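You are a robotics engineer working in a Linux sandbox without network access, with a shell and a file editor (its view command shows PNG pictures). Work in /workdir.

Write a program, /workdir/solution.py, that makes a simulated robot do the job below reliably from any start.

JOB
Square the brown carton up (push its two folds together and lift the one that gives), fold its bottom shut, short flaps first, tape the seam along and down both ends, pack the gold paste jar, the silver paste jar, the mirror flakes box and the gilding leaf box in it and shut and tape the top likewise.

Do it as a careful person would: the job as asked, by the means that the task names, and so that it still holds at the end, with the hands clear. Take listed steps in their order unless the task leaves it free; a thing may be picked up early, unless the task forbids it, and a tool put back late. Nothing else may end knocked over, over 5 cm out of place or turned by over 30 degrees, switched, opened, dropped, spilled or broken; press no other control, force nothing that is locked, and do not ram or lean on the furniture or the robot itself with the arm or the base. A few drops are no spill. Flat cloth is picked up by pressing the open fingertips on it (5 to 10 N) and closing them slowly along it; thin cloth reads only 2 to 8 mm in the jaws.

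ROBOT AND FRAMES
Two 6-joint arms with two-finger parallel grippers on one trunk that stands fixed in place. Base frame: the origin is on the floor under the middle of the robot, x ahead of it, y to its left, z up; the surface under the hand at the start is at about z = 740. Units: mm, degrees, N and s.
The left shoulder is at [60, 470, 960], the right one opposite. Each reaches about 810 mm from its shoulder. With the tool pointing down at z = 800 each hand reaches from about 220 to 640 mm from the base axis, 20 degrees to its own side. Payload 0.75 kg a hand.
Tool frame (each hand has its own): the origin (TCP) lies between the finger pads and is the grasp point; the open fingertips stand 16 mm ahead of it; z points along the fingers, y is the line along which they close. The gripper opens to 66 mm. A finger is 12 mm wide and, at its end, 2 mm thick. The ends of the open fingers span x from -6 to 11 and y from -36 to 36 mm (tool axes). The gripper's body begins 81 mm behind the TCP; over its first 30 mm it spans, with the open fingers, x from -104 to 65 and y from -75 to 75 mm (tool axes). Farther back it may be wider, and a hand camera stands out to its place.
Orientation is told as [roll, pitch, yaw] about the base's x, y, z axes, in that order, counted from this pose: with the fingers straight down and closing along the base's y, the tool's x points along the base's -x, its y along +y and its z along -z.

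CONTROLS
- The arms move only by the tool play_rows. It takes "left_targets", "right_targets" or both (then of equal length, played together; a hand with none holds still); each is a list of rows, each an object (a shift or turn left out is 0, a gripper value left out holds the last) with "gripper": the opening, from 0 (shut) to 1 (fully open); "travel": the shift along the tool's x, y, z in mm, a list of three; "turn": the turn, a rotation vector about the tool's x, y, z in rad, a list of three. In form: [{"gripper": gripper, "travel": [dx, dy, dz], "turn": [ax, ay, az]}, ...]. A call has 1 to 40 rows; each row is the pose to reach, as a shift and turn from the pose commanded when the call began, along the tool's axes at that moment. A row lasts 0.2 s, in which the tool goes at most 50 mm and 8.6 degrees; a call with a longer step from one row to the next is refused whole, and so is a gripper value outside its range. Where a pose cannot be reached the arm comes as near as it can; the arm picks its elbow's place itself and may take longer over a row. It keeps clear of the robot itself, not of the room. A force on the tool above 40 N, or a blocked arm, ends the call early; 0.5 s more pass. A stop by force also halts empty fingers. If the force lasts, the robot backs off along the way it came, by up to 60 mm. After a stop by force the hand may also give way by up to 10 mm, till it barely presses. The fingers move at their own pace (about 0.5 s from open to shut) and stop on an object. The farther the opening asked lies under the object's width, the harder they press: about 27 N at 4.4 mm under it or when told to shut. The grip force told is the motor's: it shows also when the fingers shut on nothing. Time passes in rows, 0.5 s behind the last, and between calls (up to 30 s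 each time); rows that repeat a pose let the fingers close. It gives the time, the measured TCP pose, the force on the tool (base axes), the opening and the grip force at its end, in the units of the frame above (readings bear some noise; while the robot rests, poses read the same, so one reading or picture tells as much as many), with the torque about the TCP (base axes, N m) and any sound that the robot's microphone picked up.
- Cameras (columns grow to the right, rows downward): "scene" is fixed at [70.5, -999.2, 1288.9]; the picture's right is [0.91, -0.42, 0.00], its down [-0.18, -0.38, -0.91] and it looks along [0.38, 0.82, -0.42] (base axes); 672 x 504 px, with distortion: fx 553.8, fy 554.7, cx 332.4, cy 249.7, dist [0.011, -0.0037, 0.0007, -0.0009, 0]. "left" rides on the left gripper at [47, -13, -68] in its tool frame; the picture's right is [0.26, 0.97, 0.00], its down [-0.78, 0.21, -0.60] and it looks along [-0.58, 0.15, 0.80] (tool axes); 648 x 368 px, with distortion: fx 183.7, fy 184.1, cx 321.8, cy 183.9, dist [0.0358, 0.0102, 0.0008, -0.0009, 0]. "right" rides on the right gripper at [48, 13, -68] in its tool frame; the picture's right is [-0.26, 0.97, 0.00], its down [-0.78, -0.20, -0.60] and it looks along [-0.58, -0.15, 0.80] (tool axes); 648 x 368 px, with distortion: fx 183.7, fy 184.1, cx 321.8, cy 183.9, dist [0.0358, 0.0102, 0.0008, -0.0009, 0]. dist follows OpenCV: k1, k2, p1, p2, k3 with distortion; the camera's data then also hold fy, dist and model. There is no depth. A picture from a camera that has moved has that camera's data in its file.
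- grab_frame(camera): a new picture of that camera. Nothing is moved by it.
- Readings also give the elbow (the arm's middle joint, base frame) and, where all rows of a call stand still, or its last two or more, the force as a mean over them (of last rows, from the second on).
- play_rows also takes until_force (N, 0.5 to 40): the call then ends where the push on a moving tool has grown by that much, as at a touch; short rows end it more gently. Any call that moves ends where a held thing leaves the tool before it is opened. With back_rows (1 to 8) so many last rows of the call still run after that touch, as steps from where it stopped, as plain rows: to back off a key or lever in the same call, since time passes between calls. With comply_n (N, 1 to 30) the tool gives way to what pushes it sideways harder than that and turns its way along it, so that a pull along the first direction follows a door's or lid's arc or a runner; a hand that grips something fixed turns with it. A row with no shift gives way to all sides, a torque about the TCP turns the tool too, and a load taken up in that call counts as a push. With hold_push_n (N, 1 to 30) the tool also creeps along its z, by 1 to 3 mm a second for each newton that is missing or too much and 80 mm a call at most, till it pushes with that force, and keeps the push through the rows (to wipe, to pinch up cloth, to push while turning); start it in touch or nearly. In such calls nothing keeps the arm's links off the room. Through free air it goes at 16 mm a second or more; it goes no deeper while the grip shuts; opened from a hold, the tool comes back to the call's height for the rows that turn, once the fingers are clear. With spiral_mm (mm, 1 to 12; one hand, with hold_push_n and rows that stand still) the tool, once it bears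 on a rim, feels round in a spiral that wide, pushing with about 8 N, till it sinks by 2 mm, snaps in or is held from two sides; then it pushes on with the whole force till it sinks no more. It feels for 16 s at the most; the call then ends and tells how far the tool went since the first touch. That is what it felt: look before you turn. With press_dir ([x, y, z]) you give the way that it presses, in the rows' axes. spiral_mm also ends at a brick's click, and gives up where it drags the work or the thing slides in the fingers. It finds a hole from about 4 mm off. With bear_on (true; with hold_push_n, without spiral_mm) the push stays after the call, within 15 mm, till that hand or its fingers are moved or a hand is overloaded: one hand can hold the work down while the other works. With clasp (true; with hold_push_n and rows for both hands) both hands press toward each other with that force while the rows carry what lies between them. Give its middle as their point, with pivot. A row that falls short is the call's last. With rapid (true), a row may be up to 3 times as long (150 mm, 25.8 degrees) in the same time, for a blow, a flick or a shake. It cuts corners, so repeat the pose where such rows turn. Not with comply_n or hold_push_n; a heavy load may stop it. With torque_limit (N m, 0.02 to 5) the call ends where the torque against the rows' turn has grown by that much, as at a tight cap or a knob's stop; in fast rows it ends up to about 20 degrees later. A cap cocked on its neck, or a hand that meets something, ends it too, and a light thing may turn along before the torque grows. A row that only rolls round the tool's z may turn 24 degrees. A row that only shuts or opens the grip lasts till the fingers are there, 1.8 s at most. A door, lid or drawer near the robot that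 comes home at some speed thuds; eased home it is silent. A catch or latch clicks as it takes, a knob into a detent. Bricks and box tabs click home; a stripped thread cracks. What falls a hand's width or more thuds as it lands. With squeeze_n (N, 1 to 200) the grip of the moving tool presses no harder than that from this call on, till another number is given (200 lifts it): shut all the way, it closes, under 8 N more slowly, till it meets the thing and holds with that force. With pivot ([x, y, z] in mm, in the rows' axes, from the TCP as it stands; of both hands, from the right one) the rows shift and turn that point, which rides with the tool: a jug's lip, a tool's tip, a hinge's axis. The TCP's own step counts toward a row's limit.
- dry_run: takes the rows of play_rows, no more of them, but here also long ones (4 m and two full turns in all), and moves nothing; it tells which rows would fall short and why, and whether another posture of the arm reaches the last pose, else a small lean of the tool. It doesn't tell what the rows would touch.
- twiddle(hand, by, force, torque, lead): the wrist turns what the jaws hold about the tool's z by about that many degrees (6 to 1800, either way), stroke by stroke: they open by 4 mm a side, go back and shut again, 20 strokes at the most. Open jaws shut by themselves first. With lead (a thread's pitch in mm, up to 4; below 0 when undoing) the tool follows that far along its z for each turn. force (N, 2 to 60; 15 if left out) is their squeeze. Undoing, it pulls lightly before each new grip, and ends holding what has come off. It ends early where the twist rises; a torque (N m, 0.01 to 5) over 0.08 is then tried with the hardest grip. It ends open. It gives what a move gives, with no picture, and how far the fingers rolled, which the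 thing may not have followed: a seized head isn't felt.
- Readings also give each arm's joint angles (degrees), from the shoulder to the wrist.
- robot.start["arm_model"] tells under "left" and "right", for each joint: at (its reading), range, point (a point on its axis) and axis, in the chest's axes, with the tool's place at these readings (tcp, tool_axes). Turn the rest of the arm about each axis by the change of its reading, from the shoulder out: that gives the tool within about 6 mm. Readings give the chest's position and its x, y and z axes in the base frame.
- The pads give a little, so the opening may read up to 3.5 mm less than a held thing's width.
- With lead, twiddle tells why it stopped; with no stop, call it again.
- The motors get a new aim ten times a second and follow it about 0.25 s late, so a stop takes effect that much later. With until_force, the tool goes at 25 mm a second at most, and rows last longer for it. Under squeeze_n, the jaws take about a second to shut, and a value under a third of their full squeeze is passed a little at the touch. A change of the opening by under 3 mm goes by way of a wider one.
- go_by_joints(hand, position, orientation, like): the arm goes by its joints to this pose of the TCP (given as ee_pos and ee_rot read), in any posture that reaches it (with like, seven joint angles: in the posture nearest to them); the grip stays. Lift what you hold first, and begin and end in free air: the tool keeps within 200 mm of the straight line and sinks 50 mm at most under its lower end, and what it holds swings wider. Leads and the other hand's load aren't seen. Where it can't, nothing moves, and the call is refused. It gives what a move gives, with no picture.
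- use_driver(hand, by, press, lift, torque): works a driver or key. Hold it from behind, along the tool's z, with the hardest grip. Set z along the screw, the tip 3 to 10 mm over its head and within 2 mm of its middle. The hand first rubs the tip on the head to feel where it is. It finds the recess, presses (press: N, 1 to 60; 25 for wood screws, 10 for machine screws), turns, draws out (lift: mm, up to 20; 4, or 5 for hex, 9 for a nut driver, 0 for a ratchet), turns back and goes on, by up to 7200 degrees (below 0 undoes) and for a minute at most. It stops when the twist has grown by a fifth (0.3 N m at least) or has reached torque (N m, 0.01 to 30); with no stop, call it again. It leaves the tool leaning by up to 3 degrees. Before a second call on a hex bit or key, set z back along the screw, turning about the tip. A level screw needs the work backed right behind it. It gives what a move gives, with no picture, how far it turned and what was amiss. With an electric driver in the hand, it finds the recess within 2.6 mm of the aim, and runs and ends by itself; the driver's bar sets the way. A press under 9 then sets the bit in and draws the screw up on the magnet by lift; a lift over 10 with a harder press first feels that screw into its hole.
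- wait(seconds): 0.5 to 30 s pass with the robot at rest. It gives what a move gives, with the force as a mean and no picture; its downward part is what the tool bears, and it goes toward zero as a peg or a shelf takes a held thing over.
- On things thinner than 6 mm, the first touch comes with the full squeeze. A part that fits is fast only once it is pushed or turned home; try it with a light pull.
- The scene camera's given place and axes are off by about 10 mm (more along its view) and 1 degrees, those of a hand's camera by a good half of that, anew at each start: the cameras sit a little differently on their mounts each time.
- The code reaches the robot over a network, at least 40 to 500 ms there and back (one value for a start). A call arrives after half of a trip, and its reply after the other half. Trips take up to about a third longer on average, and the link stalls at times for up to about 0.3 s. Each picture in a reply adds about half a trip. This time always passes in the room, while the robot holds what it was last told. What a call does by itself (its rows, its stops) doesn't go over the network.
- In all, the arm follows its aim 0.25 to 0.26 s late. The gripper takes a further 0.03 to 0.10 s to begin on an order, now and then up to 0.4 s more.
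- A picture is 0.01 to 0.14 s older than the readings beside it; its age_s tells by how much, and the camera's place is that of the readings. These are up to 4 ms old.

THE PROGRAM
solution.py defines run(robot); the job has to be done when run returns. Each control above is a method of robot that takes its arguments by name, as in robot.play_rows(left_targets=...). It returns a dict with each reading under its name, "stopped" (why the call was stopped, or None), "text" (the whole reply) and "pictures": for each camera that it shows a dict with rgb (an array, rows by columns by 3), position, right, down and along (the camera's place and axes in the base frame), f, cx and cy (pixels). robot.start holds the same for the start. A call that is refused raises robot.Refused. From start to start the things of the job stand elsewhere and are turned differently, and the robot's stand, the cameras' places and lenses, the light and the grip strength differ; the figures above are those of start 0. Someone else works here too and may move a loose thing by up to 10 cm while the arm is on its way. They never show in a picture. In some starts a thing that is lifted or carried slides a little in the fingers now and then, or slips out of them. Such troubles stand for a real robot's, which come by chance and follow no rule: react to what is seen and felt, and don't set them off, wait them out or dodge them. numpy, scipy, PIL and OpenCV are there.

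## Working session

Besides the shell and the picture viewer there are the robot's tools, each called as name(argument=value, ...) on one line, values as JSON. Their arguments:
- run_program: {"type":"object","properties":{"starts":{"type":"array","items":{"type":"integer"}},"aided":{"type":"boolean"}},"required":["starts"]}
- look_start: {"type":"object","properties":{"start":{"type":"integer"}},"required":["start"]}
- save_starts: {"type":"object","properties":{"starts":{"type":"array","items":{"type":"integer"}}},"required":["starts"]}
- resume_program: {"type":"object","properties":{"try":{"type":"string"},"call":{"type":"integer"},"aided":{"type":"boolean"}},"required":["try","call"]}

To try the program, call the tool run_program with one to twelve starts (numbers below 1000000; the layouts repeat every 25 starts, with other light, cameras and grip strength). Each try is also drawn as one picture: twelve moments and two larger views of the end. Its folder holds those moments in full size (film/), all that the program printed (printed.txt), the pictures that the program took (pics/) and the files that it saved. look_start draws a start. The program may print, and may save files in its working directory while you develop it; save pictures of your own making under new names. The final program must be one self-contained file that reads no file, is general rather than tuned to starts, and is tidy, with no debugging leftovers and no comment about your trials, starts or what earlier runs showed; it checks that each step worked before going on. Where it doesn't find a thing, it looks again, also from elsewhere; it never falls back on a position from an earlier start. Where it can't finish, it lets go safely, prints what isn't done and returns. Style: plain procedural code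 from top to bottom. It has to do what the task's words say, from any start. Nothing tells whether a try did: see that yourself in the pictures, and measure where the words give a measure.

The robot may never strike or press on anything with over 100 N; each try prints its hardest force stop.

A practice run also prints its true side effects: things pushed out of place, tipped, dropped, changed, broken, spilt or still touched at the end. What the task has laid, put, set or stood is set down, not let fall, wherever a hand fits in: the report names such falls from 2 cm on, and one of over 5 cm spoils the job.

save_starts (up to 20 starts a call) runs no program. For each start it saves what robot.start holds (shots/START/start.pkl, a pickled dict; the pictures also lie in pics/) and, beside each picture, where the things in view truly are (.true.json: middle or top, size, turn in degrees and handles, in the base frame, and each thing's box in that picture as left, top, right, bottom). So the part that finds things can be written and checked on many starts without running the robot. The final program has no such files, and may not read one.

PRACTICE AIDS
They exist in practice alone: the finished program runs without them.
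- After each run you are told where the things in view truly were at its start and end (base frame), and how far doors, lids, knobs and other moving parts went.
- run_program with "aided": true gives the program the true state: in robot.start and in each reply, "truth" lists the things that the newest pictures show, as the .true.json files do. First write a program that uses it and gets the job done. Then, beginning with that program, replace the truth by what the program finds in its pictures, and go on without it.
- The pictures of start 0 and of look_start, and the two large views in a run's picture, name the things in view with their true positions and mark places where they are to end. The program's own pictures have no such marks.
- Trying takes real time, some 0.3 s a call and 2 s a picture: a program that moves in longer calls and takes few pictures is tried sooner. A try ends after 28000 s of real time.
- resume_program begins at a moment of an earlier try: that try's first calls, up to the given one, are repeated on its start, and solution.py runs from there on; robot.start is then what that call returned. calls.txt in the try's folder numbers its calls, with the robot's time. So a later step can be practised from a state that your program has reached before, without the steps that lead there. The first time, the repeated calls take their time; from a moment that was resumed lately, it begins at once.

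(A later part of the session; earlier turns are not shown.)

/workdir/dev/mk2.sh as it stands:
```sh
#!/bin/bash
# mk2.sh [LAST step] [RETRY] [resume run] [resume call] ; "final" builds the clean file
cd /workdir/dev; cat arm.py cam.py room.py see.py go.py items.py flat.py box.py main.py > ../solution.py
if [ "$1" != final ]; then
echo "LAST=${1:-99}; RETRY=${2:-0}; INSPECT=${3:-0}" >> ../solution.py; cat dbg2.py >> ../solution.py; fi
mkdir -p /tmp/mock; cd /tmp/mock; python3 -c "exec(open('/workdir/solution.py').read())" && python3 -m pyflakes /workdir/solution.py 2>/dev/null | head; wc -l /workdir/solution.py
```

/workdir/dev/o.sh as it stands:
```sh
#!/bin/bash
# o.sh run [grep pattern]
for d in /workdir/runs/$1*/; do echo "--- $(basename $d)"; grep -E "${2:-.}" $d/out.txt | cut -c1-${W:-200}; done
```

View /workdir/v/a.png

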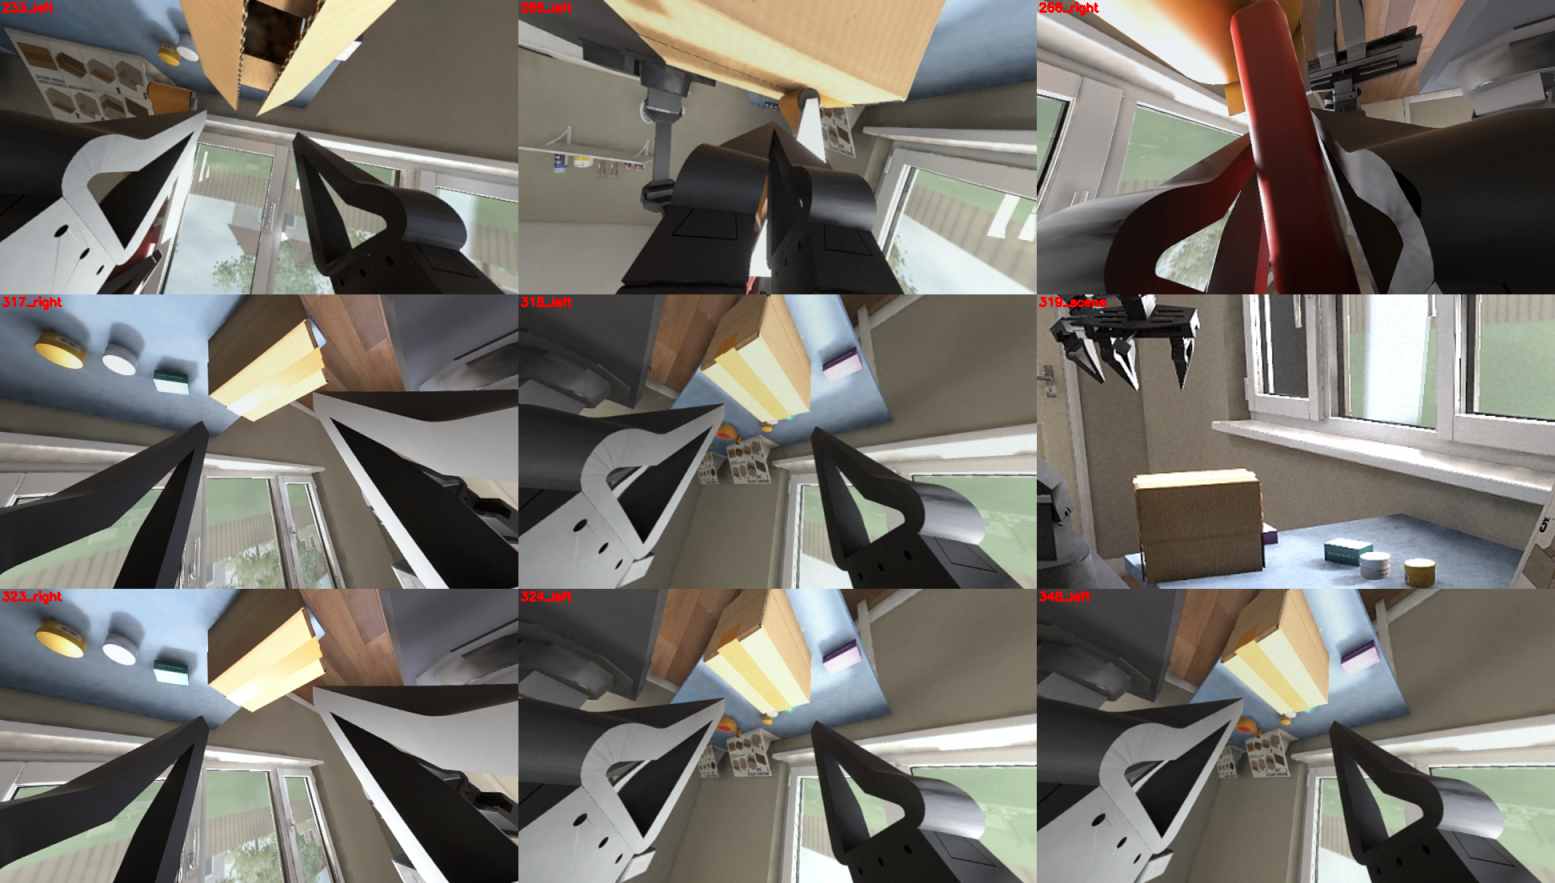

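```bash
cd /workdir/dev; python3 - <<'E'
import cv2,numpy as np
d='/workdir/runs/071_start418/pics/'
c=[cv2.imread(d+'317_right.png')[0:180,240:440],cv2.imread(d+'318_left.png')[0:180,200:400],cv2.imread(d+'319_scene.png')[160:250,105:205]]
cv2.imwrite('/workdir/v/a.png',np.hstack([cv2.resize(x,(520,468),interpolation=cv2.INTER_CUBIC) for x in c]))
E
./mk2.sh 99 1 1; cat see.py
```

```text
2171 /workdir/solution.py


def ramp(x, a, b):
    return np.clip((x - a) / (b - a), 0, 1)


def balance_colours(views):
    """Find the gains for red and blue that take each camera's colour cast out of the pale blue table."""
    points = GRID[20:100:2, 70:210:2] + TABLE * Z
    for name in S["mount"]:
        rgb = np.vstack([lookup(cv2.blur(v["rgb"], (5, 5)), project(v, points))[in_sight(v, points)] for v in views if v["name"] == name]) + 1.0
        rgb = rgb[(rgb.max(1) < 240) & (rgb.sum(1) > 200)]
        S["gain"][name] = 1, 1
        if len(rgb) > 100:
            r, g, b = rgb[np.argsort(rgb[:, 0] / rgb[:, 2])][len(rgb) // 10:len(rgb) // 2].mean(0)
            S["gain"][name] = np.clip([0.865 * g / r, 1.15 * g / b], 0.8, 1.25).tolist()


def likeness(view, name):
    """For each pixel, how much (0 to 255) its colour is that of the named thing. A name with "+" also takes the thing's glare."""
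    if "table" not in view:
        r, g, b = np.moveaxis(cv2.GaussianBlur(view["rgb"].astype(np.float32), (0, 0), 0.7), -1, 0)
        burnt = ramp(np.maximum(r, b), 240, 250)
        r, b = (c * (gain + (1 - gain) * burnt) for c, gain in zip((r, b), S["gain"][view["name"]]))
        light = r + g + b + 30
        warm, green = (r - b) / light, (g - (r + b) / 2) / light
        table = ramp(-warm, 0.02, 0.06) * np.maximum(ramp(np.abs(green), 0.035, 0.018), burnt)
        around = lambda a: cv2.blur(a * table, (61, 61)) / (cv2.blur(table, (61, 61)) + 0.01)
        paler = ramp(warm / np.minimum(around(warm), -0.02), 0.8, 0.55) * ramp(light / (around(light) + 1), 0.75, 0.95)
        brown = ramp(warm, 0.01, 0.08) * ramp(green, -0.03, -0.012) * np.maximum(ramp(green - 0.08 * warm, 0.035, 0.02), burnt)
        maps = {"table": np.maximum(table, burnt * ramp(warm, 0.02, 0)),
                "carton": np.maximum(brown, 0.55 * ramp(np.minimum(r, g), 232, 245) * ramp(warm, -0.014, -0.004)),
                "handle": ramp(warm, 0.08, 0.2) * ramp(-green, 0.04, 0.09),
                "roll": ramp(warm, 0.1, 0.24),
                "gold paste jar": ramp(warm, 0.01, 0.08) * np.interp(green - 0.08 * warm, [-0.03, -0.01, 0.008, 0.025], [0, 0.55, 0.6, 1]),
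                "silver paste jar": paler * ramp(warm, 0.06, 0.03) * ramp(np.abs(green), 0.022, 0.012),
                "mirror flakes box": ramp(-warm, 0.02, 0.06) * ramp(green - 0.02 * burnt, 0.012, 0.03),
                "gilding leaf box": ramp(-green, 0.02, 0.045) * ramp(warm, 0.1, 0.05), "glare": paler, "brown": brown}
        view.update({key: np.uint8(255 * values) for key, values in maps.items()})
    if name not in view:
        view[name] = np.maximum(view[name[:-1]], np.uint8(view["glare"] * (1 - view["brown"] / 255 * ("gold" not in name))))
    return view[name]


def lookup(image, pixels):
    h, w = image.shape[:2]
    return image[np.clip(pixels[..., 1] + 0.5, 0, h - 1).astype(int), np.clip(pixels[..., 0] + 0.5, 0, w - 1).astype(int)]


def cone(eye, points):
    """The corners on a convex part's outline as seen from the eye, and the inward normals of the planes through them."""
    d = points - eye
    c = d @ frame(unit(d).mean(0), vec(0.6, 0.7, 0.3))
    ring = cv2.convexHull((c[:, :2] / np.maximum(c[:, 2:], 1)).astype(np.float32), returnPoints=False)[:, 0]
    return ring, unit(np.cross(d[ring], d[np.roll(ring, -1)]))


def in_sight(view, points, margin=0.04):
    """Which points are in the picture and not behind fingers or arms."""
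    cam = camera(view)
    d = unit(points - cam[0])
    seen = in_picture(view, project(view, points, cam)) & (d @ cam[1][:, 2] > 0.3)
    if view["name"] in SIDE:
        p, R = pose_at(view["name"], view["q"] + S["offset"][view["name"]])
        finger = np.array([(x, view["width"] / 2 + y, z) for xs, ys, z in (((-2, 9), (0, 2), 16), ((-28, 28), (3, 28), -45),
                                                                           ((-28, 0), (3, 28), -70)) for x in xs for y in ys])
        for side in -1, 1:
            seen &= (d @ cone(cam[0], p + (finger * (1, side, 1)) @ R.T)[1].T < -margin).any(-1)
    if "balls" not in view:
        balls = [arm_balls(h, q + S["offset"][h], opening, view.get("held")) for h, (q, opening) in view["arms"].items()]
        view["balls"] = [np.concatenate(b) for b in zip(*balls)]
    centres, radii = view["balls"][0] - cam[0], view["balls"][1] + 4
    ahead = np.clip(d @ centres.T, 0, np.linalg.norm(points - cam[0], axis=-1, keepdims=True))
    return seen & ((centres**2).sum(1) - 2 * ahead * (d @ centres.T) + ahead**2 > radii**2).all(-1)


def outline(view, parts):
    """Points on the parts' visible outline: their weights on the parts' corners, outward normals in the picture, and names."""
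    cam, points = camera(view), np.vstack([p for _, p in parts])
    cones = [cone(cam[0], p) for _, p in parts]
    firsts = np.cumsum([0] + [len(p) for _, p in parts])
    rows = []
    for k, (ring, normals) in enumerate(cones):
        i, j = firsts[k] + ring, firsts[k] + np.roll(ring, -1)
        run = np.r_[0, np.cumsum(np.linalg.norm(unit(points[i] - cam[0]) - unit(points[j] - cam[0]), axis=1))]
        step = max(4 / view["f"], run[-1] / 40)
        at = np.interp(np.arange(step / 2, run[-1], step), run, np.arange(len(run)))
        e = at.astype(int)
        rows.append(np.c_[i[e], j[e], at - e, -normals[e], 0 * e + k])
    rows = np.vstack(rows)
    (i, j), t, out, owner = rows[:, :2].T.astype(int), rows[:, 2], rows[:, 3:6], rows[:, 6].astype(int)
    weights = np.eye(len(points))[i] * (1 - t[:, None]) + np.eye(len(points))[j] * t[:, None]
    spots, names = weights @ points, np.array([n for n, _ in parts])[owner]
    keep, far = in_sight(view, spots), np.linalg.norm(spots - cam[0], axis=1)
    for (name, part), (_, normals) in zip(parts, cones):
        matters = (names == name) | (np.linalg.norm(part.mean(0) - cam[0]) < far)
        for px in 0.3, 2, 4:
            keep &= ~(matters & ((unit(spots - cam[0]) + out * px / view["f"]) @ normals.T > 0).all(1))
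    here = project(view, spots, cam)
    normal = unit((project(view, spots + 0.2 * unit(points[j] - points[i]), cam) - here)[:, ::-1] * (1, -1))
    keep &= names != "other"
    return weights[keep], normal[keep], names[keep]


def linearise(shape, x, views):
    """For each view: the outline's pixels, how they change with x, their normals and names."""
    lines = [outline(view, shape(x)) for view in views]
    pixels = []
    for dx in np.vstack([np.eye(len(x)) * 0.05, 0 * x]):
        points = np.vstack([p for _, p in shape(x + dx)])
        pixels.append([project(view, line[0] @ points) for view, line in zip(views, lines)])
    return [(p[-1], np.stack([(q - p[-1]) / 0.05 for q in p[:-1]], -1)) + line[1:] for p, line in zip(zip(*pixels), lines)]


def likeness_at(view, names, pixels):
    values = np.zeros(pixels.shape[:-1], np.float32)
    for name in set(names):
        values[names == name] = lookup(likeness(view, name), pixels[names == name]) / 255
    return values


def search(shape, x0, sigma, views, rounds=7, tries=400):
    """Coarse fit: draw values round x0 and home in on those that put the things' colours inside the outline only."""
    random, x, spread = np.random.default_rng(0), x0, np.diag(sigma**2.0)
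    for k in range(rounds):
        dx = random.multivariate_normal(0 * x0, spread, tries)
        score = -(((x + dx - x0) / sigma)**2).sum(1) / 2
        for view, (pixels, J, normals, names) in zip(views, linearise(shape, x, views)):
            moved = pixels[:, None] + np.swapaxes(J @ dx.T, 1, 2)
            for px in (4, 10) if k < rounds / 2 else (2, 5):
                score += (likeness_at(view, names, moved - px * normals[:, None])
                          * (1 - likeness_at(view, names, moved + px * normals[:, None]))).sum(0)
        best = dx[np.argsort(-score)[:tries // 14]]
        x, spread = x + best.mean(0), 0.75 * np.cov(best.T) + 0.25 * spread
    return x


def edge_offsets(view, pixels, normals, names, reach):
    """How far along its normal each outline point is from the edge in the picture, and whether one was found."""
    s = np.arange(-reach - 4, reach + 4.1, 0.5)
    line = pixels[:, None] + s[:, None] * normals[:, None]
    like = likeness_at(view, names, line)
    step = correlate1d(like, np.r_[[1] * 6, 0, 0, 0, [-1] * 6] / 6, axis=1, mode="nearest")
    across = normals[:, None, ::-1] * (1, -1)
    colour = sum(cv2.remap(view["rgb"].astype(np.float32), (line + t * across).astype(np.float32), None, cv2.INTER_LINEAR) for t in (-1, 0, 1))
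    slope = np.linalg.norm(gaussian_filter1d(colour / 3, 1.2, axis=1, order=1), axis=2)
    slope_peak = (slope >= np.roll(slope, 1, 1)) & (slope >= np.roll(slope, -1, 1)) & (np.abs(s) <= reach)
    k = np.clip((slope_peak * np.sqrt(slope) * np.maximum(step, 0)**2 * np.exp(-(s / reach)**2)).argmax(1), 1, len(s) - 2)
    n = np.arange(len(k))
    a, b, c = slope[n, k - 1], slope[n, k], slope[n, k + 1]
    return s[k] + 0.25 * np.clip((c - a) / (2 * b - a - c + 1e-6), -1, 1), slope_peak[n, k] & (step[n, k] > 0.35)


def refine(shape, x, x0, sigma, views, reaches=(6, 3, 2.5)):
    """Fine fit to the edges in the pictures. Gives the values, and the share of the first thing's outline that was found;
    an edge is only missed where the table is behind it."""
    for reach in reaches:
        rows = []
        for view, (pixels, J, normals, names) in zip(views, linearise(shape, x, views)):
            if len(pixels):
                due = lookup(S["room"], cell_of(on_level(view, pixels, TABLE))) * (rays(view, pixels)[:, 2] < 0) > 10
                rows.append((np.einsum("ij,ijk->ik", normals, J), *edge_offsets(view, pixels, normals, names, reach), due, names))
        if not rows:
            return x, 0.0
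        A, miss, found, due, names = map(np.concatenate, zip(*rows))
        dx = 0 * x
        for scale in np.geomspace(reach / 2, 0.5, 6):
            w = found / (1 + ((miss - A @ dx) / scale)**2)
            dx = np.linalg.solve((A.T * w) @ A + np.diag(sigma**-2.0), (A.T * w) @ miss + (x0 - x) / sigma**2)
        x = x + dx
    own = names == shape(x)[0][0]
    good = own & found & (np.abs(miss - A @ dx) < 1.5)
    return x, good.sum() / ((good | own & due).sum() + 3)


def fit(shape, x0, sigma, views, rounds=4):
    return refine(shape, search(shape, x0, sigma, views, rounds, 50 * rounds), x0, 2 * sigma, views, (5, 3, 2.5))


ARM_SIGMA = vec(1, 1, 1, 3, 3, 3, 6, 6, 6, 0.7, 0.7, 0.7, 5, 5, 5, 1, 1, 1)


def set_arm(hand, x):
    R = rot(x[15:18], 1)
    S["offset"][hand], S["mount"][hand], S["base"][hand] = x[:6], x[6:12], (shoulder(hand) - R @ shoulder(hand) + x[12:15], R)


def carton_parts(boxes):
    return [("carton", corners(box)) for box in boxes]


def flat_boxes(at):
    return panels(lying(*at, 2.2), 2.2)


CELL = 5
GRID = np.stack(np.meshgrid(np.arange(150, 851.0, CELL), np.arange(-850, 501.0, CELL), [0], indexing="ij"), -1)[:, :, 0]


def cell_of(points):
    return (points[..., 1::-1] - GRID[0, 0, 1::-1]) / CELL


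def plan_view(views, name, z, cells=GRID):
    """The likeness on a level over the table, averaged over the views that see each cell; near, steep views count most."""
    total, count, points = 0, 0.02, cells + (TABLE + z) * Z
    for view in views:
        d = camera(view)[0] - points
        weight = in_sight(view, points) * np.maximum(unit(d)[..., 2], 0)**3
        total, count = total + weight * lookup(likeness(view, name), project(view, points)) / 255, count + weight
    return (total / count).astype(np.float32)


def matches(terms, yaws, bias=0, count=1):
    """The places and turns at which the stamps (functions of x and y) add up highest over their maps."""
    span = np.arange(-62, 63) * CELL
    x, y = np.meshgrid(span, span, indexing="ij")
    scores, found = [], []
    for yaw in yaws:
        c, s = cs(yaw)
        kernels = [(m, stamp(c * x + s * y, c * y - s * x).astype(np.float32)) for m, stamp in terms]
        scores.append(bias + sum(cv2.filter2D(m, -1, k / k.sum(), borderType=cv2.BORDER_CONSTANT) for m, k in kernels))
    score, turn = np.max(scores, 0), np.argmax(scores, 0)
    for _ in range(count):
        cell = np.unravel_index(score.argmax(), score.shape)
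        found.append(vec(*GRID[cell][:2], yaws[turn[cell]]))
        score[np.linalg.norm(GRID - GRID[cell], axis=-1) < 50] = -99
    return found


def oblong(x0, y0, a, b, rim=0):
    """A stamp: a rectangle, or the rim round it."""
    def inside(x, y):
        out = np.maximum(np.abs(x - x0) - a, np.abs(y - y0) - b)
        return (out > 5) & (out < 5 + rim) if rim else out < 0
    return inside


def spot_flat(views):
    brown, blue = plan_view(views, "carton", 8), plan_view(views, "table", 0)
    return matches([(brown - blue, oblong(70, 0, 170, 116)), (blue, oblong(70, 0, 170, 116, 35))], range(-180, 0, 6))[0]


def right_way_round(flat, views):
    """The flat's outline is the same after a half turn; the dark slots between its upper flaps are not."""
    ways = [flat, np.r_[flat[:2] + 140 * vec(*cs(flat[2])), wrap(flat[2] + 180)]]
    dark = [0, 0]
    for k, (x, y, yaw) in enumerate(ways):
        points = vec(x, y, TABLE + 10) + np.array([[(u, v, 0) for u in range(28, 53)] for v in (-100, -80, -60, 60, 80, 100)]) @ rot(Z, yaw).T
        for view in views:
            red = lookup(view["rgb"], project(view, points))[..., 0] + 9.0
            dark[k] += (in_sight(view, points).all(1) * (1 - red.min(1) / np.median(red, 1))).sum()
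    return ways[int(np.argmax(dark))]


def fit_item(name, at, views):
    """An item's place and turn from a guess, and the share of its outline that bears this out. Where a box matches far
    better lying on its side, its width and height are exchanged."""
    def trial():
        fits = []
        for colour in name + "+", name:
            fits.append(fit(lambda x: [(colour, item_points(name, x, "silver" in name))] + others, at, vec(12, 12, 14), views))
            if fits[-1][1] > 0.6:
                break
        return max(fits, key=lambda f: f[1])
    others = [("other", item_points(n, a)) for n, a in S["items"].items() if n != name]
    others += [("other", corners(box)) for box in S["carton"] if box[0][2] > TABLE + 20]
    found, size = trial(), S["size"][name]
    if "box" in name and 0.15 < found[1] < 0.6:
        S["size"][name] = size[[0, 2, 1]]
        tipped = trial()
        if tipped[1] > max(0.62, found[1] + 0.25):
            return tipped
        S["size"][name] = size
    return found


def spot_item(name, views):
    """Search the table for an item: rather near where it last was or, at first, near the other items."""
    a, b, high = S["size"][name] / (2, 2, 1)
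    own = plan_view(views, name, high if "silver" in name else 0.6 * high)
    others = [item_box(n, at) for n, at in S["items"].items() if n != name]
    taken = on_table(S["carton"]) + others
    bias = -1.0 * ((S["room"] < 15) | (plan_gap(GRID, taken) < 15))
    if "clutter" in S:
        bias -= 3 * ramp(np.linalg.norm(GRID[..., :2] - S["items"][name][:2], axis=-1), 130, 500) + 0.5 * (S["clutter"] < 10)
    elif others:
        bias -= ramp(plan_gap(GRID, others), 330, 530)
    blue = plan_view(views, "table", high)
    terms = [(2 * np.sqrt(own) - blue, oblong(0, 0, a - 4, b - 4)), (2 * blue - own, oblong(0, 0, a, b, 20))]
    guesses = matches(terms, range(0, 180, 15 if "box" in name else 180), bias, 1 if "box" in name else 4)
    if "box" in name:
        guesses = [guesses[0] + (0, 0, turn) for turn in (0, 45, 90, 135)]
    fits = [(at, share * (plan_gap(at, taken) > 12)) for at, share in (fit_item(name, guess, views) for guess in guesses)]
    merit = 0.8 * cv2.dilate(cv2.blur(own, (3, 3)), np.ones((9, 9))) + np.maximum(bias, -1) / 3
    return fits[np.argmax([share + lookup(merit, cell_of(at)) - 0.02 * k for k, (at, share) in enumerate(fits)])]


def missing(views):
    """The items at whose places a view shows bare table."""
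    def bare(name, view):
        middle, R, half = item_box(name, S["items"][name])
        points = middle + (list(product(np.linspace(-1, 1, 5), repeat=3)) * half) @ R.T
        table, own = (lookup(likeness(view, n), project(view, points)).mean() for n in ("table", name))
        return table - 3 * own > 200 and in_sight(view, points).all()
    return [name for name in S["items"] if name not in S["faint"] and any(bare(name, view) for view in views)]


def fit_gun(at, views):
    return fit(lambda x: gun_parts(gun_on_table(x)), at, vec(10, 10, 4), views)


def spot_gun(views):
    red = plan_view(views, "handle", 35)
    terms = [(2 * red, oblong(-88, -17, 65, 11)), (red, oblong(36, 8, 25, 25)), (plan_view(views, "roll", 35), oblong(36, 8, 45, 45))]
    return fit_gun(matches(terms, range(-180, 180, 8), -1.0 * (S["room"] < 50))[0], views)


def map_table(views):
    """For each cell, how far it is inside the table's edge."""
    blue = cv2.morphologyEx(np.uint8(plan_view(views, "table", 0) > 0.6), cv2.MORPH_OPEN, np.ones((3, 3)))
    _, labels, stats, _ = cv2.connectedComponentsWithStats(blue * np.uint8(GRID[..., 0] > 185))
    cells = np.argwhere((stats[labels, 4] > 500) & (labels > 0))[:, ::-1].astype(np.int32)
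    return CELL * cv2.distanceTransform(cv2.fillConvexPoly(0 * blue, cv2.convexHull(cells), 1), cv2.DIST_L2, 5)


def map_clutter(views, known):
    """For each cell, how far it is from whatever else stands on the table."""
    other = (plan_view(views, "table", 0) < 0.12) & (S["room"] > 15) & (plan_gap(GRID, known) > 15)
    return CELL * cv2.distanceTransform(1 - cv2.morphologyEx(np.uint8(other), cv2.MORPH_OPEN, np.ones((6, 6))), cv2.DIST_L2, 5).clip(0, 99)


def calibrate(views):
    """Find how the arms and cameras truly sit, and where the flat carton lies, from its outline in all views."""
    flat, S["room"] = spot_flat(views), map_table(views)
    arms = []
    for hand in SIDE:
        def one(x):
            set_arm(hand, x)
            return carton_parts(flat_boxes(x[18:]))
        own, x0, sigma = [v for v in views if v["name"] == hand], np.r_[np.zeros(18), flat], np.r_[ARM_SIGMA, 25, 25, 6]
        arms.append(refine(one, search(one, x0, sigma, own, 9), x0, sigma, own, (10, 6, 4))[0])

    def both(x):
        set_arm("left", x[:18])
        set_arm("right", x[18:36])
        return carton_parts(flat_boxes(x[36:]))
    x, sigma, near = np.r_[arms[0][:18], arms[1]], np.r_[ARM_SIGMA, ARM_SIGMA, 99, 99, 99], [v for v in views if v["name"] in SIDE]
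    for reaches in (12, 6, 3), (5, 3, 2.5):
        x[36:] = right_way_round(x[36:], near)
        x, share = refine(both, x, np.r_[np.zeros(36), x[36:]], sigma, near, reaches)

    def scene(seat):
        S["mount"]["scene"] = seat
        return carton_parts(flat_boxes(x[36:]))
    fit(scene, np.zeros(6), vec(8, 8, 8, 0.8, 0.8, 0.8), [v for v in views if v["name"] == "scene"], 7)
    return x[36:], share
```

View /workdir/v/a.png

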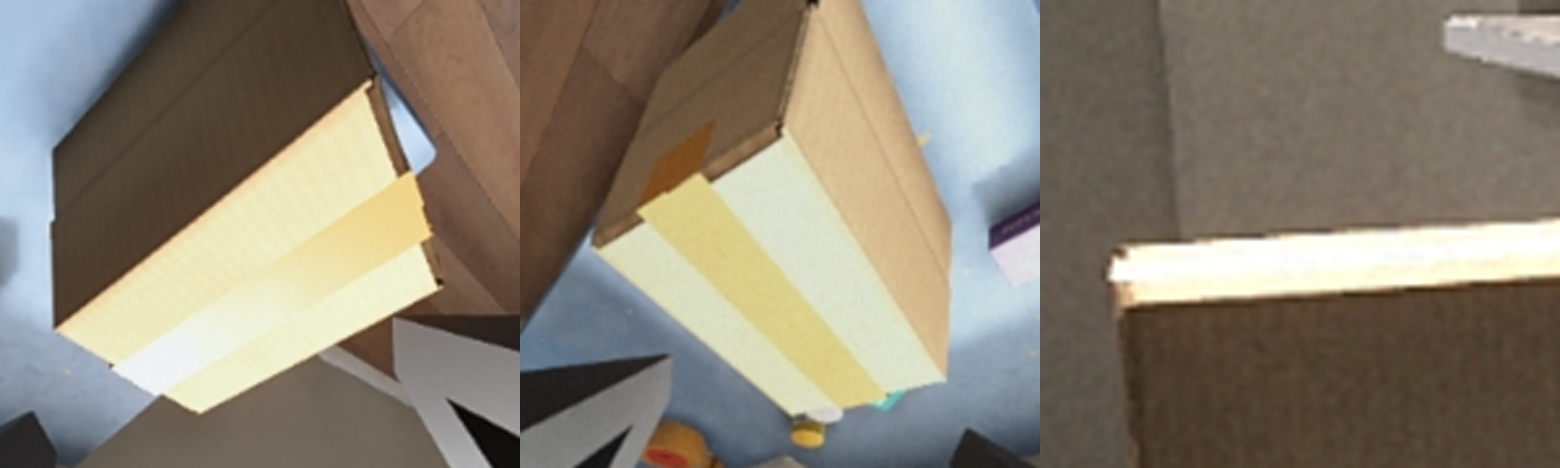

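run_program(starts=[418,412,417], aided=true)

```text
start 418: the program ran to its end; ended at 1474 s after 826 calls; force stops 0; side effects: none; picture: runs/074_start418/film.png
truly, at the start (base frame, mm): brown carton middle [431.0, -283.0, 742.0], turned -62.0 degrees; gold paste jar middle [350.0, -65.0, 758.0], turned 168.0 degrees; brown carton inside top [397.0, -302.0, 813.0], turned -62.0 degrees; silver paste jar middle [467.0, -95.0, 758.0], turned 41.0 degrees; mirror flakes box middle [619.0, -156.0, 757.0], turned -67.0 degrees; gilding leaf box middle [578.0, 51.0, 754.0], turned -100.0 degrees; brown carton back bottom flap middle [426.0, -445.0, 751.0], turned to 0.0 degrees (shut 90.0, open 0.0); brown carton right bottom flap middle [444.0, -470.0, 744.0], turned to -0.0 degrees (shut 90.0, open 0.0); brown carton back wall middle [498.0, -407.0, 751.0], turned to 178.0 degrees (shut 90.0, open 0.0); brown carton right wall middle [512.0, -433.0, 744.0], turned to 2.0 degrees (shut 90.0, open 0.0); brown carton front bottom flap middle [360.0, -322.0, 742.0], turned to 0.0 degrees (shut 90.0, open 0.0); brown carton left bottom flap middle [349.0, -294.0, 748.0], turned to 0.0 degrees (shut 90.0, open 0.0); brown carton back top flap middle [569.0, -368.0, 751.0], turned to 0.0 degrees (shut 90.0, open 0.0); brown carton left wall middle [417.0, -257.0, 748.0], turned to 2.0 degrees (shut 90.0, open 0.0); red tape gun middle [510.0, -608.0, 769.0], turned 15.0 degrees; brown carton front top flap middle [503.0, -245.0, 742.0], turned to 0.0 degrees (shut 90.0, open 0.0)
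truly, at the end (base frame, mm): brown carton middle [386.0, 41.0, 787.0], turned -13.0 degrees; brown carton left wall middle [271.0, -6.0, 787.0], turned to 89.0 degrees (shut 90.0, open 0.0); brown carton left top flap middle [306.0, -14.0, 829.0], turned to 90.0 degrees (shut 90.0, open 0.0); brown carton back top flap middle [363.0, -65.0, 833.0], turned to 90.0 degrees (shut 90.0, open 0.0); brown carton front top flap middle [378.0, 6.0, 833.0], turned to 90.3 degrees (shut 90.0, open 0.0); brown carton back wall middle [355.0, -100.0, 787.0], turned to 91.0 degrees (shut 90.0, open 0.0); brown carton back bottom flap middle [363.0, -65.0, 742.0], turned to 90.0 degrees (shut 90.0, open 0.0); brown carton right wall middle [469.0, -53.0, 787.0], turned to 89.0 degrees (shut 90.0, open 0.0)
truly, parts that move: brown carton back bottom flap turns from 90 (shut) to 0 (open) degrees: 0 at the start, -9.9 to 90.5 on the way, 90 at the end; brown carton right bottom flap turns from 90 (shut) to 0 (open) degrees: -0 at the start, -0 to 156.2 on the way, 89.7 at the end; brown carton back wall turns from 90 (shut) to 0 (open) degrees: 178 at the start, 45 to 178 on the way, 91 at the end; brown carton right wall turns from 90 (shut) to 0 (open) degrees: 2 at the start, 2 to 135 on the way, 89 at the end; brown carton front bottom flap turns from 90 (shut) to 0 (open) degrees: 0 at the start, -2.5 to 90.5 on the way, 90.1 at the end; brown carton left bottom flap turns from 90 (shut) to 0 (open) degrees: 0 at the start, 0 to 155.8 on the way, 89.8 at the end; brown carton back top flap turns from 90 (shut) to 0 (open) degrees: 0 at the start, -100.5 to 90.3 on the way, 90 at the end; brown carton left wall turns from 90 (shut) to 0 (open) degrees: 2 at the start, 2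 to 135 on the way, 89 at the end
Stopped: the tape doesn't hold the flaps. Not done: tape the top.

start 412: the program ran to its end; ended at 1098 s after 567 calls; force stops 0; side effects: none; picture: runs/074_start412/film.png
truly, at the start (base frame, mm): brown carton middle [446.0, -203.0, 742.0], turned -70.0 degrees; gold paste jar middle [365.0, 151.0, 758.0], turned 120.0 degrees; brown carton inside top [408.0, -217.0, 813.0], turned -70.0 degrees; silver paste jar middle [492.0, 133.0, 758.0], turned 171.0 degrees; mirror flakes box middle [492.0, 27.0, 757.0], turned -150.0 degrees; gilding leaf box middle [605.0, 34.0, 754.0], turned 72.0 degrees; brown carton left bottom flap middle [363.0, -201.0, 748.0], turned to 0.0 degrees (shut 90.0, open 0.0); brown carton front bottom flap middle [369.0, -231.0, 742.0], turned to 0.0 degrees (shut 90.0, open 0.0); brown carton left wall middle [435.0, -175.0, 748.0], turned to 2.0 degrees (shut 90.0, open 0.0); brown carton back bottom flap middle [417.0, -363.0, 751.0], turned to 0.0 degrees (shut 90.0, open 0.0); brown carton back wall middle [493.0, -335.0, 751.0], turned to 178.0 degrees (shut 90.0, open 0.0); brown carton right bottom flap middle [430.0, -390.0, 744.0], turned to -0.0 degrees (shut 90.0, open 0.0); brown carton left top flap middle [508.0, -149.0, 748.0], turned to 0.0 degrees (shut 90.0, open 0.0); brown carton front top flap middle [522.0, -176.0, 742.0], turned to 0.0 degrees (shut 90.0, open 0.0); brown carton back top flap middle [570.0, -307.0, 751.0], turned to 0.0 degrees (shut 90.0, open 0.0); red tape gun middle [483.0, -522.0, 769.0], turned 15.0 degrees
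truly, at the end (base frame, mm): brown carton middle [379.0, 38.0, 787.0], turned -12.0 degrees; brown carton left wall middle [265.0, -12.0, 787.0], turned to 89.9 degrees (shut 90.0, open 0.0); brown carton left top flap middle [300.0, -19.0, 829.0], turned to 90.0 degrees (shut 90.0, open 0.0); brown carton back top flap middle [358.0, -68.0, 833.0], turned to 89.8 degrees (shut 90.0, open 0.0); brown carton front top flap middle [372.0, 3.0, 833.0], turned to 90.3 degrees (shut 90.0, open 0.0); brown carton back wall middle [350.0, -103.0, 787.0], turned to 90.1 degrees (shut 90.0, open 0.0)
truly, parts that move: brown carton left bottom flap turns from 90 (shut) to 0 (open) degrees: 0 at the start, 0 to 153.5 on the way, 89.7 at the end; brown carton front bottom flap turns from 90 (shut) to 0 (open) degrees: 0 at the start, -2.4 to 90.4 on the way, 90 at the end; brown carton left wall turns from 90 (shut) to 0 (open) degrees: 2 at the start, 2 to 135 on the way, 89.9 at the end; brown carton back bottom flap turns from 90 (shut) to 0 (open) degrees: 0 at the start, -10.5 to 90.4 on the way, 90 at the end; brown carton back wall turns from 90 (shut) to 0 (open) degrees: 178 at the start, 45 to 178 on the way, 90.1 at the end; brown carton right bottom flap turns from 90 (shut) to 0 (open) degrees: -0 at the start, -0 to 153.7 on the way, 89.7 at the end; brown carton left top flap turns from 90 (shut) to 0 (open) degrees: 0 at the start, 0 to 129.7 on the way, 90 at the end; brown carton front top flap turns from 90 (shut) to 0 (open) degrees: 0 at the start, -97.2 to 90.3 on the way, 90.3 at the end

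start 417: the program ran to its end; ended at 1220 s after 591 calls; force stops 0; side effects: none; picture: runs/074_start417/film.png
truly, at the start (base frame, mm): brown carton middle [407.0, -251.0, 742.0], turned -60.0 degrees; gold paste jar middle [606.0, 37.0, 758.0], turned -129.0 degrees; brown carton inside top [372.0, -270.0, 813.0], turned -60.0 degrees; silver paste jar middle [477.0, 50.0, 758.0], turned -117.0 degrees; mirror flakes box middle [387.0, 71.0, 757.0], turned -84.0 degrees; gilding leaf box middle [432.0, -75.0, 754.0], turned 170.0 degrees; brown carton left bottom flap middle [325.0, -263.0, 748.0], turned to 0.0 degrees (shut 90.0, open 0.0); brown carton front bottom flap middle [336.0, -291.0, 742.0], turned to 0.0 degrees (shut 90.0, open 0.0); brown carton back bottom flap middle [406.0, -412.0, 751.0], turned to 0.0 degrees (shut 90.0, open 0.0); brown carton left wall middle [392.0, -225.0, 748.0], turned to 2.0 degrees (shut 90.0, open 0.0); brown carton back wall middle [476.0, -372.0, 751.0], turned to 178.0 degrees (shut 90.0, open 0.0); brown carton right bottom flap middle [424.0, -437.0, 744.0], turned to -0.0 degrees (shut 90.0, open 0.0); brown carton right wall middle [491.0, -398.0, 744.0], turned to 2.0 degrees (shut 90.0, open 0.0); brown carton left top flap middle [459.0, -186.0, 748.0], turned to 0.0 degrees (shut 90.0, open 0.0); brown carton front top flap middle [477.0, -210.0, 742.0], turned to 0.0 degrees (shut 90.0, open 0.0); brown carton back top flap middle [547.0, -332.0, 751.0], turned to 0.0 degrees (shut 90.0, open 0.0)
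truly, at the end (base frame, mm): brown carton middle [384.0, 37.0, 787.0], turned -13.0 degrees; brown carton left wall middle [269.0, -11.0, 787.0], turned to 89.4 degrees (shut 90.0, open 0.0); brown carton left top flap middle [304.0, -18.0, 829.0], turned to 90.0 degrees (shut 90.0, open 0.0); brown carton back top flap middle [362.0, -68.0, 833.0], turned to 90.0 degrees (shut 90.0, open 0.0); brown carton front top flap middle [376.0, 2.0, 833.0], turned to 90.3 degrees (shut 90.0, open 0.0); brown carton back wall middle [354.0, -103.0, 787.0], turned to 90.6 degrees (shut 90.0, open 0.0); brown carton back bottom flap middle [362.0, -68.0, 742.0], turned to 90.0 degrees (shut 90.0, open 0.0); brown carton right top flap middle [433.0, -48.0, 829.0], turned to 90.0 degrees (shut 90.0, open 0.0); brown carton right wall middle [468.0, -55.0, 787.0], turned to 89.4 degrees (shut 90.0, open 0.0)
truly, parts that move: brown carton left bottom flap turns from 90 (shut) to 0 (open) degrees: 0 at the start, 0 to 154.8 on the way, 89.7 at the end; brown carton front bottom flap turns from 90 (shut) to 0 (open) degrees: 0 at the start, 0 to 90.4 on the way, 90 at the end; brown carton back bottom flap turns from 90 (shut) to 0 (open) degrees: 0 at the start, -9.5 to 90.4 on the way, 90 at the end; brown carton left wall turns from 90 (shut) to 0 (open) degrees: 2 at the start, 2 to 135 on the way, 89.4 at the end; brown carton back wall turns from 90 (shut) to 0 (open) degrees: 178 at the start, 45 to 178 on the way, 90.6 at the end; brown carton right bottom flap turns from 90 (shut) to 0 (open) degrees: -0 at the start, -0 to 151.9 on the way, 89.7 at the end; brown carton right wall turns from 90 (shut) to 0 (open) degrees: 2 at the start, 2 to 135 on the way, 89.4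 at the end; brown carton left top flap turns from 90 (shut) to 0 (open) degrees: 0 at the start, 0 to 124.2 on the way, 90 at the end
```

```bash
cd /workdir/dev; ./o.sh 074 'TROUBLE|STOPPED|thud|MISSING' | grep -v crease_short | uniq | cut -c1-200; grep -E 'fit tape>find_carton|fit >find|gun |slid' ../runs/074_start418/out.txt | cut -c1-170 | head -50; echo; grep -h 'fit tape>find_carton' ../runs/06[2-9]*/out.txt ../runs/07*/out.txt | awk '{print $9,$10,$11,$12,$13}' | tr -d ']' | awk '$3<84||$4<84' | tr '\n' ';'; cat rd.py
```

```text
--- 074_start412
#347 STOPPED >pack:1966 stopped in row 10 (left hand): the held thing left the tool; the commanded pose is now the measured one
#347 heard >pack:1966 thud
TROUBLE Trouble('stopped in row 10 (left hand): the held thing left the tool; the commanded pose is now the measured one') [('pack', 1966), ('travel', 923), ('play', 253)]
--- 074_start417
--- 074_start418
TROUBLE Trouble("the tape doesn't hold the flaps") [('tape_seam', 1894)]
TROUBLE Trouble('the right hand has no clear way to [ 409. -121. 1096.]') [('tape_seam', 1888), ('lay_tape', 1845), ('approach_carton', 1071), ('travel', 920), ('route', 911)]
TROUBLE Trouble("the tape doesn't hold the flaps") [('tape_seam', 1894)]
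TROUBLE Trouble('the right hand has no clear way to [ 407. -124. 1098.]') [('tape_seam', 1888), ('lay_tape', 1845), ('approach_carton', 1071), ('travel', 920), ('route', 911)]
TROUBLE Trouble('the right hand has no clear way to [ 409. -121. 1095.]') [('tape_seam', 1888), ('lay_tape', 1845), ('approach_carton', 1071), ('travel', 920), ('route', 911)]
TROUBLE Trouble("the tape doesn't hold the flaps") [('tape_seam', 1894)]
  #27 gun [508 -611 17] moved[-2 4 -3] sh0.52 err[ 0.5 -1.   2.3]
  #29 gil slid>put_>take>find:991 [570 56 80] moved[-10 4 0] sh0.88 err[-8 7 1]
  #31 gil slid>put_>take>find:991 [570 56 80] moved[0 0 0] sh0.74 err[-8 7 0]
  #33 gil slid>put_>take>find:991 [571 55 80] moved[0 -1 0] sh0.90 err[-8 6 0]
  #42 gil slid>put_>find:991 [533 86 -95] moved[-7 -4 -6] sh0.93 err[-9 8 0]
  #44 sil slid>put_>take>find:991 [467 -95 -12] moved[1 1 -5] sh0.88 err[0 2 0]
  #46 sil slid>put_>take>find:991 [467 -95 -11] moved[0 0 1] sh0.84 err[1 2 0]
  #55 sil slid>put_>find:991 [641 -271 26] moved[1 -1 7] sh0.72 err[2 1 0]
  #57 gol slid>put_>take>find:991 [345 -67 11] moved[-4 0 3] sh0.93 err[-4 0 0]
  #59 gol slid>put_>take>find:991 [346 -67 12] moved[1 -1 1] sh0.86 err[-4 0 0]
  #72 gol slid>put_>find:991 [608 106 -34] moved[-2 -4 -1] sh0.83 err[-4 1 0]
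  #77 fit >slide_flat:1407 w1 [431 -286 -62 2] sh0.71 err[ 0.7 -0.3 -0.2  0.3] 
  #87 fit >find_carton:1052 w1 [381 -176 -51 2] sh0.77 err[-0.7  0.6  0.7  0.1] 
  #89 sil slid>put_>take>find:991 [641 -271 22] moved[0 0 -4] sh0.67 err[2 1 0]
  #92 sil slid>put_>take>find:991 [641 -271 23] moved[0 0 1] sh0.67 err[2 1 0]
  #101 sil slid>put_>find:991 [630 -390 4] moved[0 0 -4] sh0.81 err[1 1 0]
  #105 fit >slide_flat:1407 w1 [378 -175 -51 3] sh0.49 err[-4.1  1.7  1.4  1.2] 
  #114 fit >find_carton:1052 w1 [408 -163 -78 3] sh0.75 err[-1.8  0.3 -0.1  0.6] 
  #140 fit >find_carton:1052 w1 [415 -171 -77 85] sh0.69 err[ 0.1  4.8  0.4 -1.7] 
  #140 fit >find_carton:1052 w3 [415 -171 -77 85] sh0.69 err[ 0.1  4.8  0.4 -1.7] 
  #140 fit >find_carton:1052 w5 [418 -169 -76 51] sh0.33 err[  2.8   7.2   1.6 -35.7] 
  #140 fit >find_carton:1052 w5 [399 -83 -77 41] sh0.14 err[-16.5  93.6  -0.2 -45.9] 
  #140 fit >find_carton:1052 w5 [399 -84 -77 42] sh0.14 err[-16.4  92.4  -0.2 -45.1] 
  #140 fit >find_carton:1052 w3 [417 -171 -73 2] sh0.14 err[  1.9   5.2   3.8 -84.5] 
  #140 fit >find_carton:1052 w3 [415 -171 -77 85] sh0.69 err[ 0.1  4.8  0.4 -1.7] 
  #140 fit >find_carton:1052 w3 [416 -171 -77 85] sh0.70 err[ 0.2  4.9  0.3 -1.8] 
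  #231 gun [509 -609 16] moved[1 2 -1] sh0.49 err[1.3 1.5 1.4]
  #242 slid fit [-8 0 3 -2 0 -4] 0.54
  #242 slid [-11 0 3]  gun[-3 1 -2][0 -1 0] roller[380 -507 -118]
  #252 slid fit [-2 4 2 -2 -2 -3] 0.88
  #252 slid [-3 0 7]  gun[0 3 -2][-2 -2 0] roller[96 -1 25]
  #305 gun [514 -608 14] moved[5 1 -2] sh0.49 err[0.9 1.2 1.4]
  #309 fit tape>find_carton:1052 w1 [389 -35 -12 88 90 90 82 90] sh0.60 err[-1.3  3.2 -0.4 -2.5] B:93,92,90,90 T:0,0,1,0
  #309 fit tape>find_carton:1052 w3 [390 -35 -12 88 90 90 90 90] sh0.54 err[-1.   3.2 -0.3 -2.7] B:93,92,90,90 T:0,0,1,0
  #309 fit tape>find_carton:1052 w3 [389 -35 -12 89 -2 -9 1 0] sh0.63 err[-1.4  3.2 -0.5 -2.4] B:93,92,90,90 T:0,0,1,0
  #309 fit tape>find_carton:1052 w3 [389 -35 -12 88 80 80 0 0] sh0.55 err[-1.4  3.2 -0.4 -2.4] B:93,92,90,90 T:0,0,1,0
  #309 fit tape>find_carton:1052 w3 [389 -35 -12 88 88 88 47 43] sh0.61 err[-1.4  3.2 -0.4 -2.4] B:93,92,90,90 T:0,0,1,0
  #309 fit tape>find_carton:1052 w3 [389 -35 -12 88 88 88 40 0] sh0.57 err[-1.3  3.2 -0.4 -2.5] B:93,92,90,90 T:0,0,1,0
  #309 fit tape>find_carton:1052 w3 [390 -35 -12 88 90 90 90 90] sh0.54 err[-1.   3.2 -0.3 -2.7] B:93,92,90,90 T:0,0,1,0
  #309 fit tape>find_carton:1052 w3 [389 -34 -13 88 -1 0 -48 -39] sh0.43 err[-1.6  3.9 -1.1 -2.7] B:93,92,90,90 T:0,0,1,0
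  #309 fit tape>find_carton:1052 w8 [390 -35 -12 88 90 90 90 90] sh0.56 err[-1.2  3.2 -0.4 -2.6] B:93,92,90,90 T:0,0,1,0
  #517 gun [514 -610 13] moved[0 -2 -2] sh0.56 err[ 0.8 -0.7 -0.2]
  #527 slid fit [-3 0 0 -6 1 -2] 0.45
  #527 slid [-5 0 0]  gun[-1 1 -1][0 0 1] roller[421 -510 -52]
  #537 slid fit [-1 6 3 0 -1 -1] 0.89
  #537 slid [1 0 4]  gun[1 2 -2][-1 0 0] roller[101 -2 30]
  #581 gun [511 -614 14] moved[2 -5 -3] sh0.65 err[ 1.3 -0.2  0.9]
  #585 fit tape>find_carton:1052 w1 [369 -28 -14 87 90 90 90 90] sh0.52 err[-1.6  3.1 -0.3 -2.1] B:,,,90 T:90,90,90,90
  #585 fit tape>find_carton:1052 w3 [369 -28 -14 87 90 90 90 90] sh0.51 err[-1.7  3.1 -0.4 -2. ] B:,,,90 T:90,90,90,90
  #585 fit tape>find_carton:1052 w3 [369 -28 -14 87 3 1 0 0] sh0.64 err[-1.8  3.  -0.5 -1.6] B:,,,90 T:90,90,90,90

90 90 84 81 sh0.91;90 90 85 82 sh0.90;90 90 85 82 sh0.92;90 90 85 83 sh0.94;90 90 83 82 sh0.74;12 -1 -13 0 sh0.47;80 79 -13 0 sh0.54;88 88 51 44 sh0.67;88 86 51 4 sh0.65;1 -1 -47 -42 sh0.42;90 90 84 83 sh0.97;90 90 84 82 sh0.91;90 90 84 83 sh0.95;90 90 92 82 sh0.80;90 89 85 83 sh0.90;90 90 85 83 sh0.94;90 90 85 83 sh0.94;90 90 85 83 sh0.95;90 91 94 82 sh0.85;90 90 84 83 sh0.94;90 90 83 83 sh0.94;2 1 0 0 sh0.59;80 80 0 0 sh0.59;88 88 45 49 sh0.61;88 89 40 0 sh0.63;2 0 -58 -38 sh0.49;90 90 85 83 sh0.96;90 90 81 83 sh0.88;90 90 83 84 sh0.94;90 90 86 80 sh0.93;10 0 1 -2 sh0.62;80 79 1 -2 sh0.55;88 88 45 55 sh0.61;88 87 46 -2 sh0.58;9 6 -38 -44 sh0.41;13 7 1 0 sh0.60;80 77 0 0 sh0.60;88 88 62 46 sh0.59;88 86 47 0 sh0.57;15 7 -58 -41 sh0.55;90 90 84 83 sh0.97;90 90 82 90 sh0.60;-2 -9 1 0 sh0.63;80 80 0 0 sh0.55;88 88 47 43 sh0.61;88 88 40 0 sh0.57;-1 0 -48 -39 sh0.43;3 1 0 0 sh0.64;80 80 0 0 sh0.52;88 88 45 45 sh0.58;88 88 40 3 sh0.55;5 0 -54 -40 sh0.49;0 0 0 0 sh0.64;80 80 0 6 sh0.53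;88 88 45 39 sh0.58;88 88 40 0 sh0.54;0 -1 -54 -39 sh0.50;4 1 2 0 sh0.62;80 79 -6 5 sh0.55;88 88 47 47 sh0.57;88 88 40 9 sh0.56;4 1 -54 -39 sh0.50;import pickle,sys
R=pickle.load(open(f'/workdir/runs/{sys.argv[1]}/reads.pkl','rb'))
for k in sorted(R):
    if int(sys.argv[2])<=k<=int(sys.argv[3]):
        r=R[k]; print(k,r['time_s'],r.get('heard'),[(t['centre'],t['yaw'],t['tilt']) for t in r.get('truth',[]) if 'gun' in t['name']],r['left_contact_force'],r['right_contact_force'])
```

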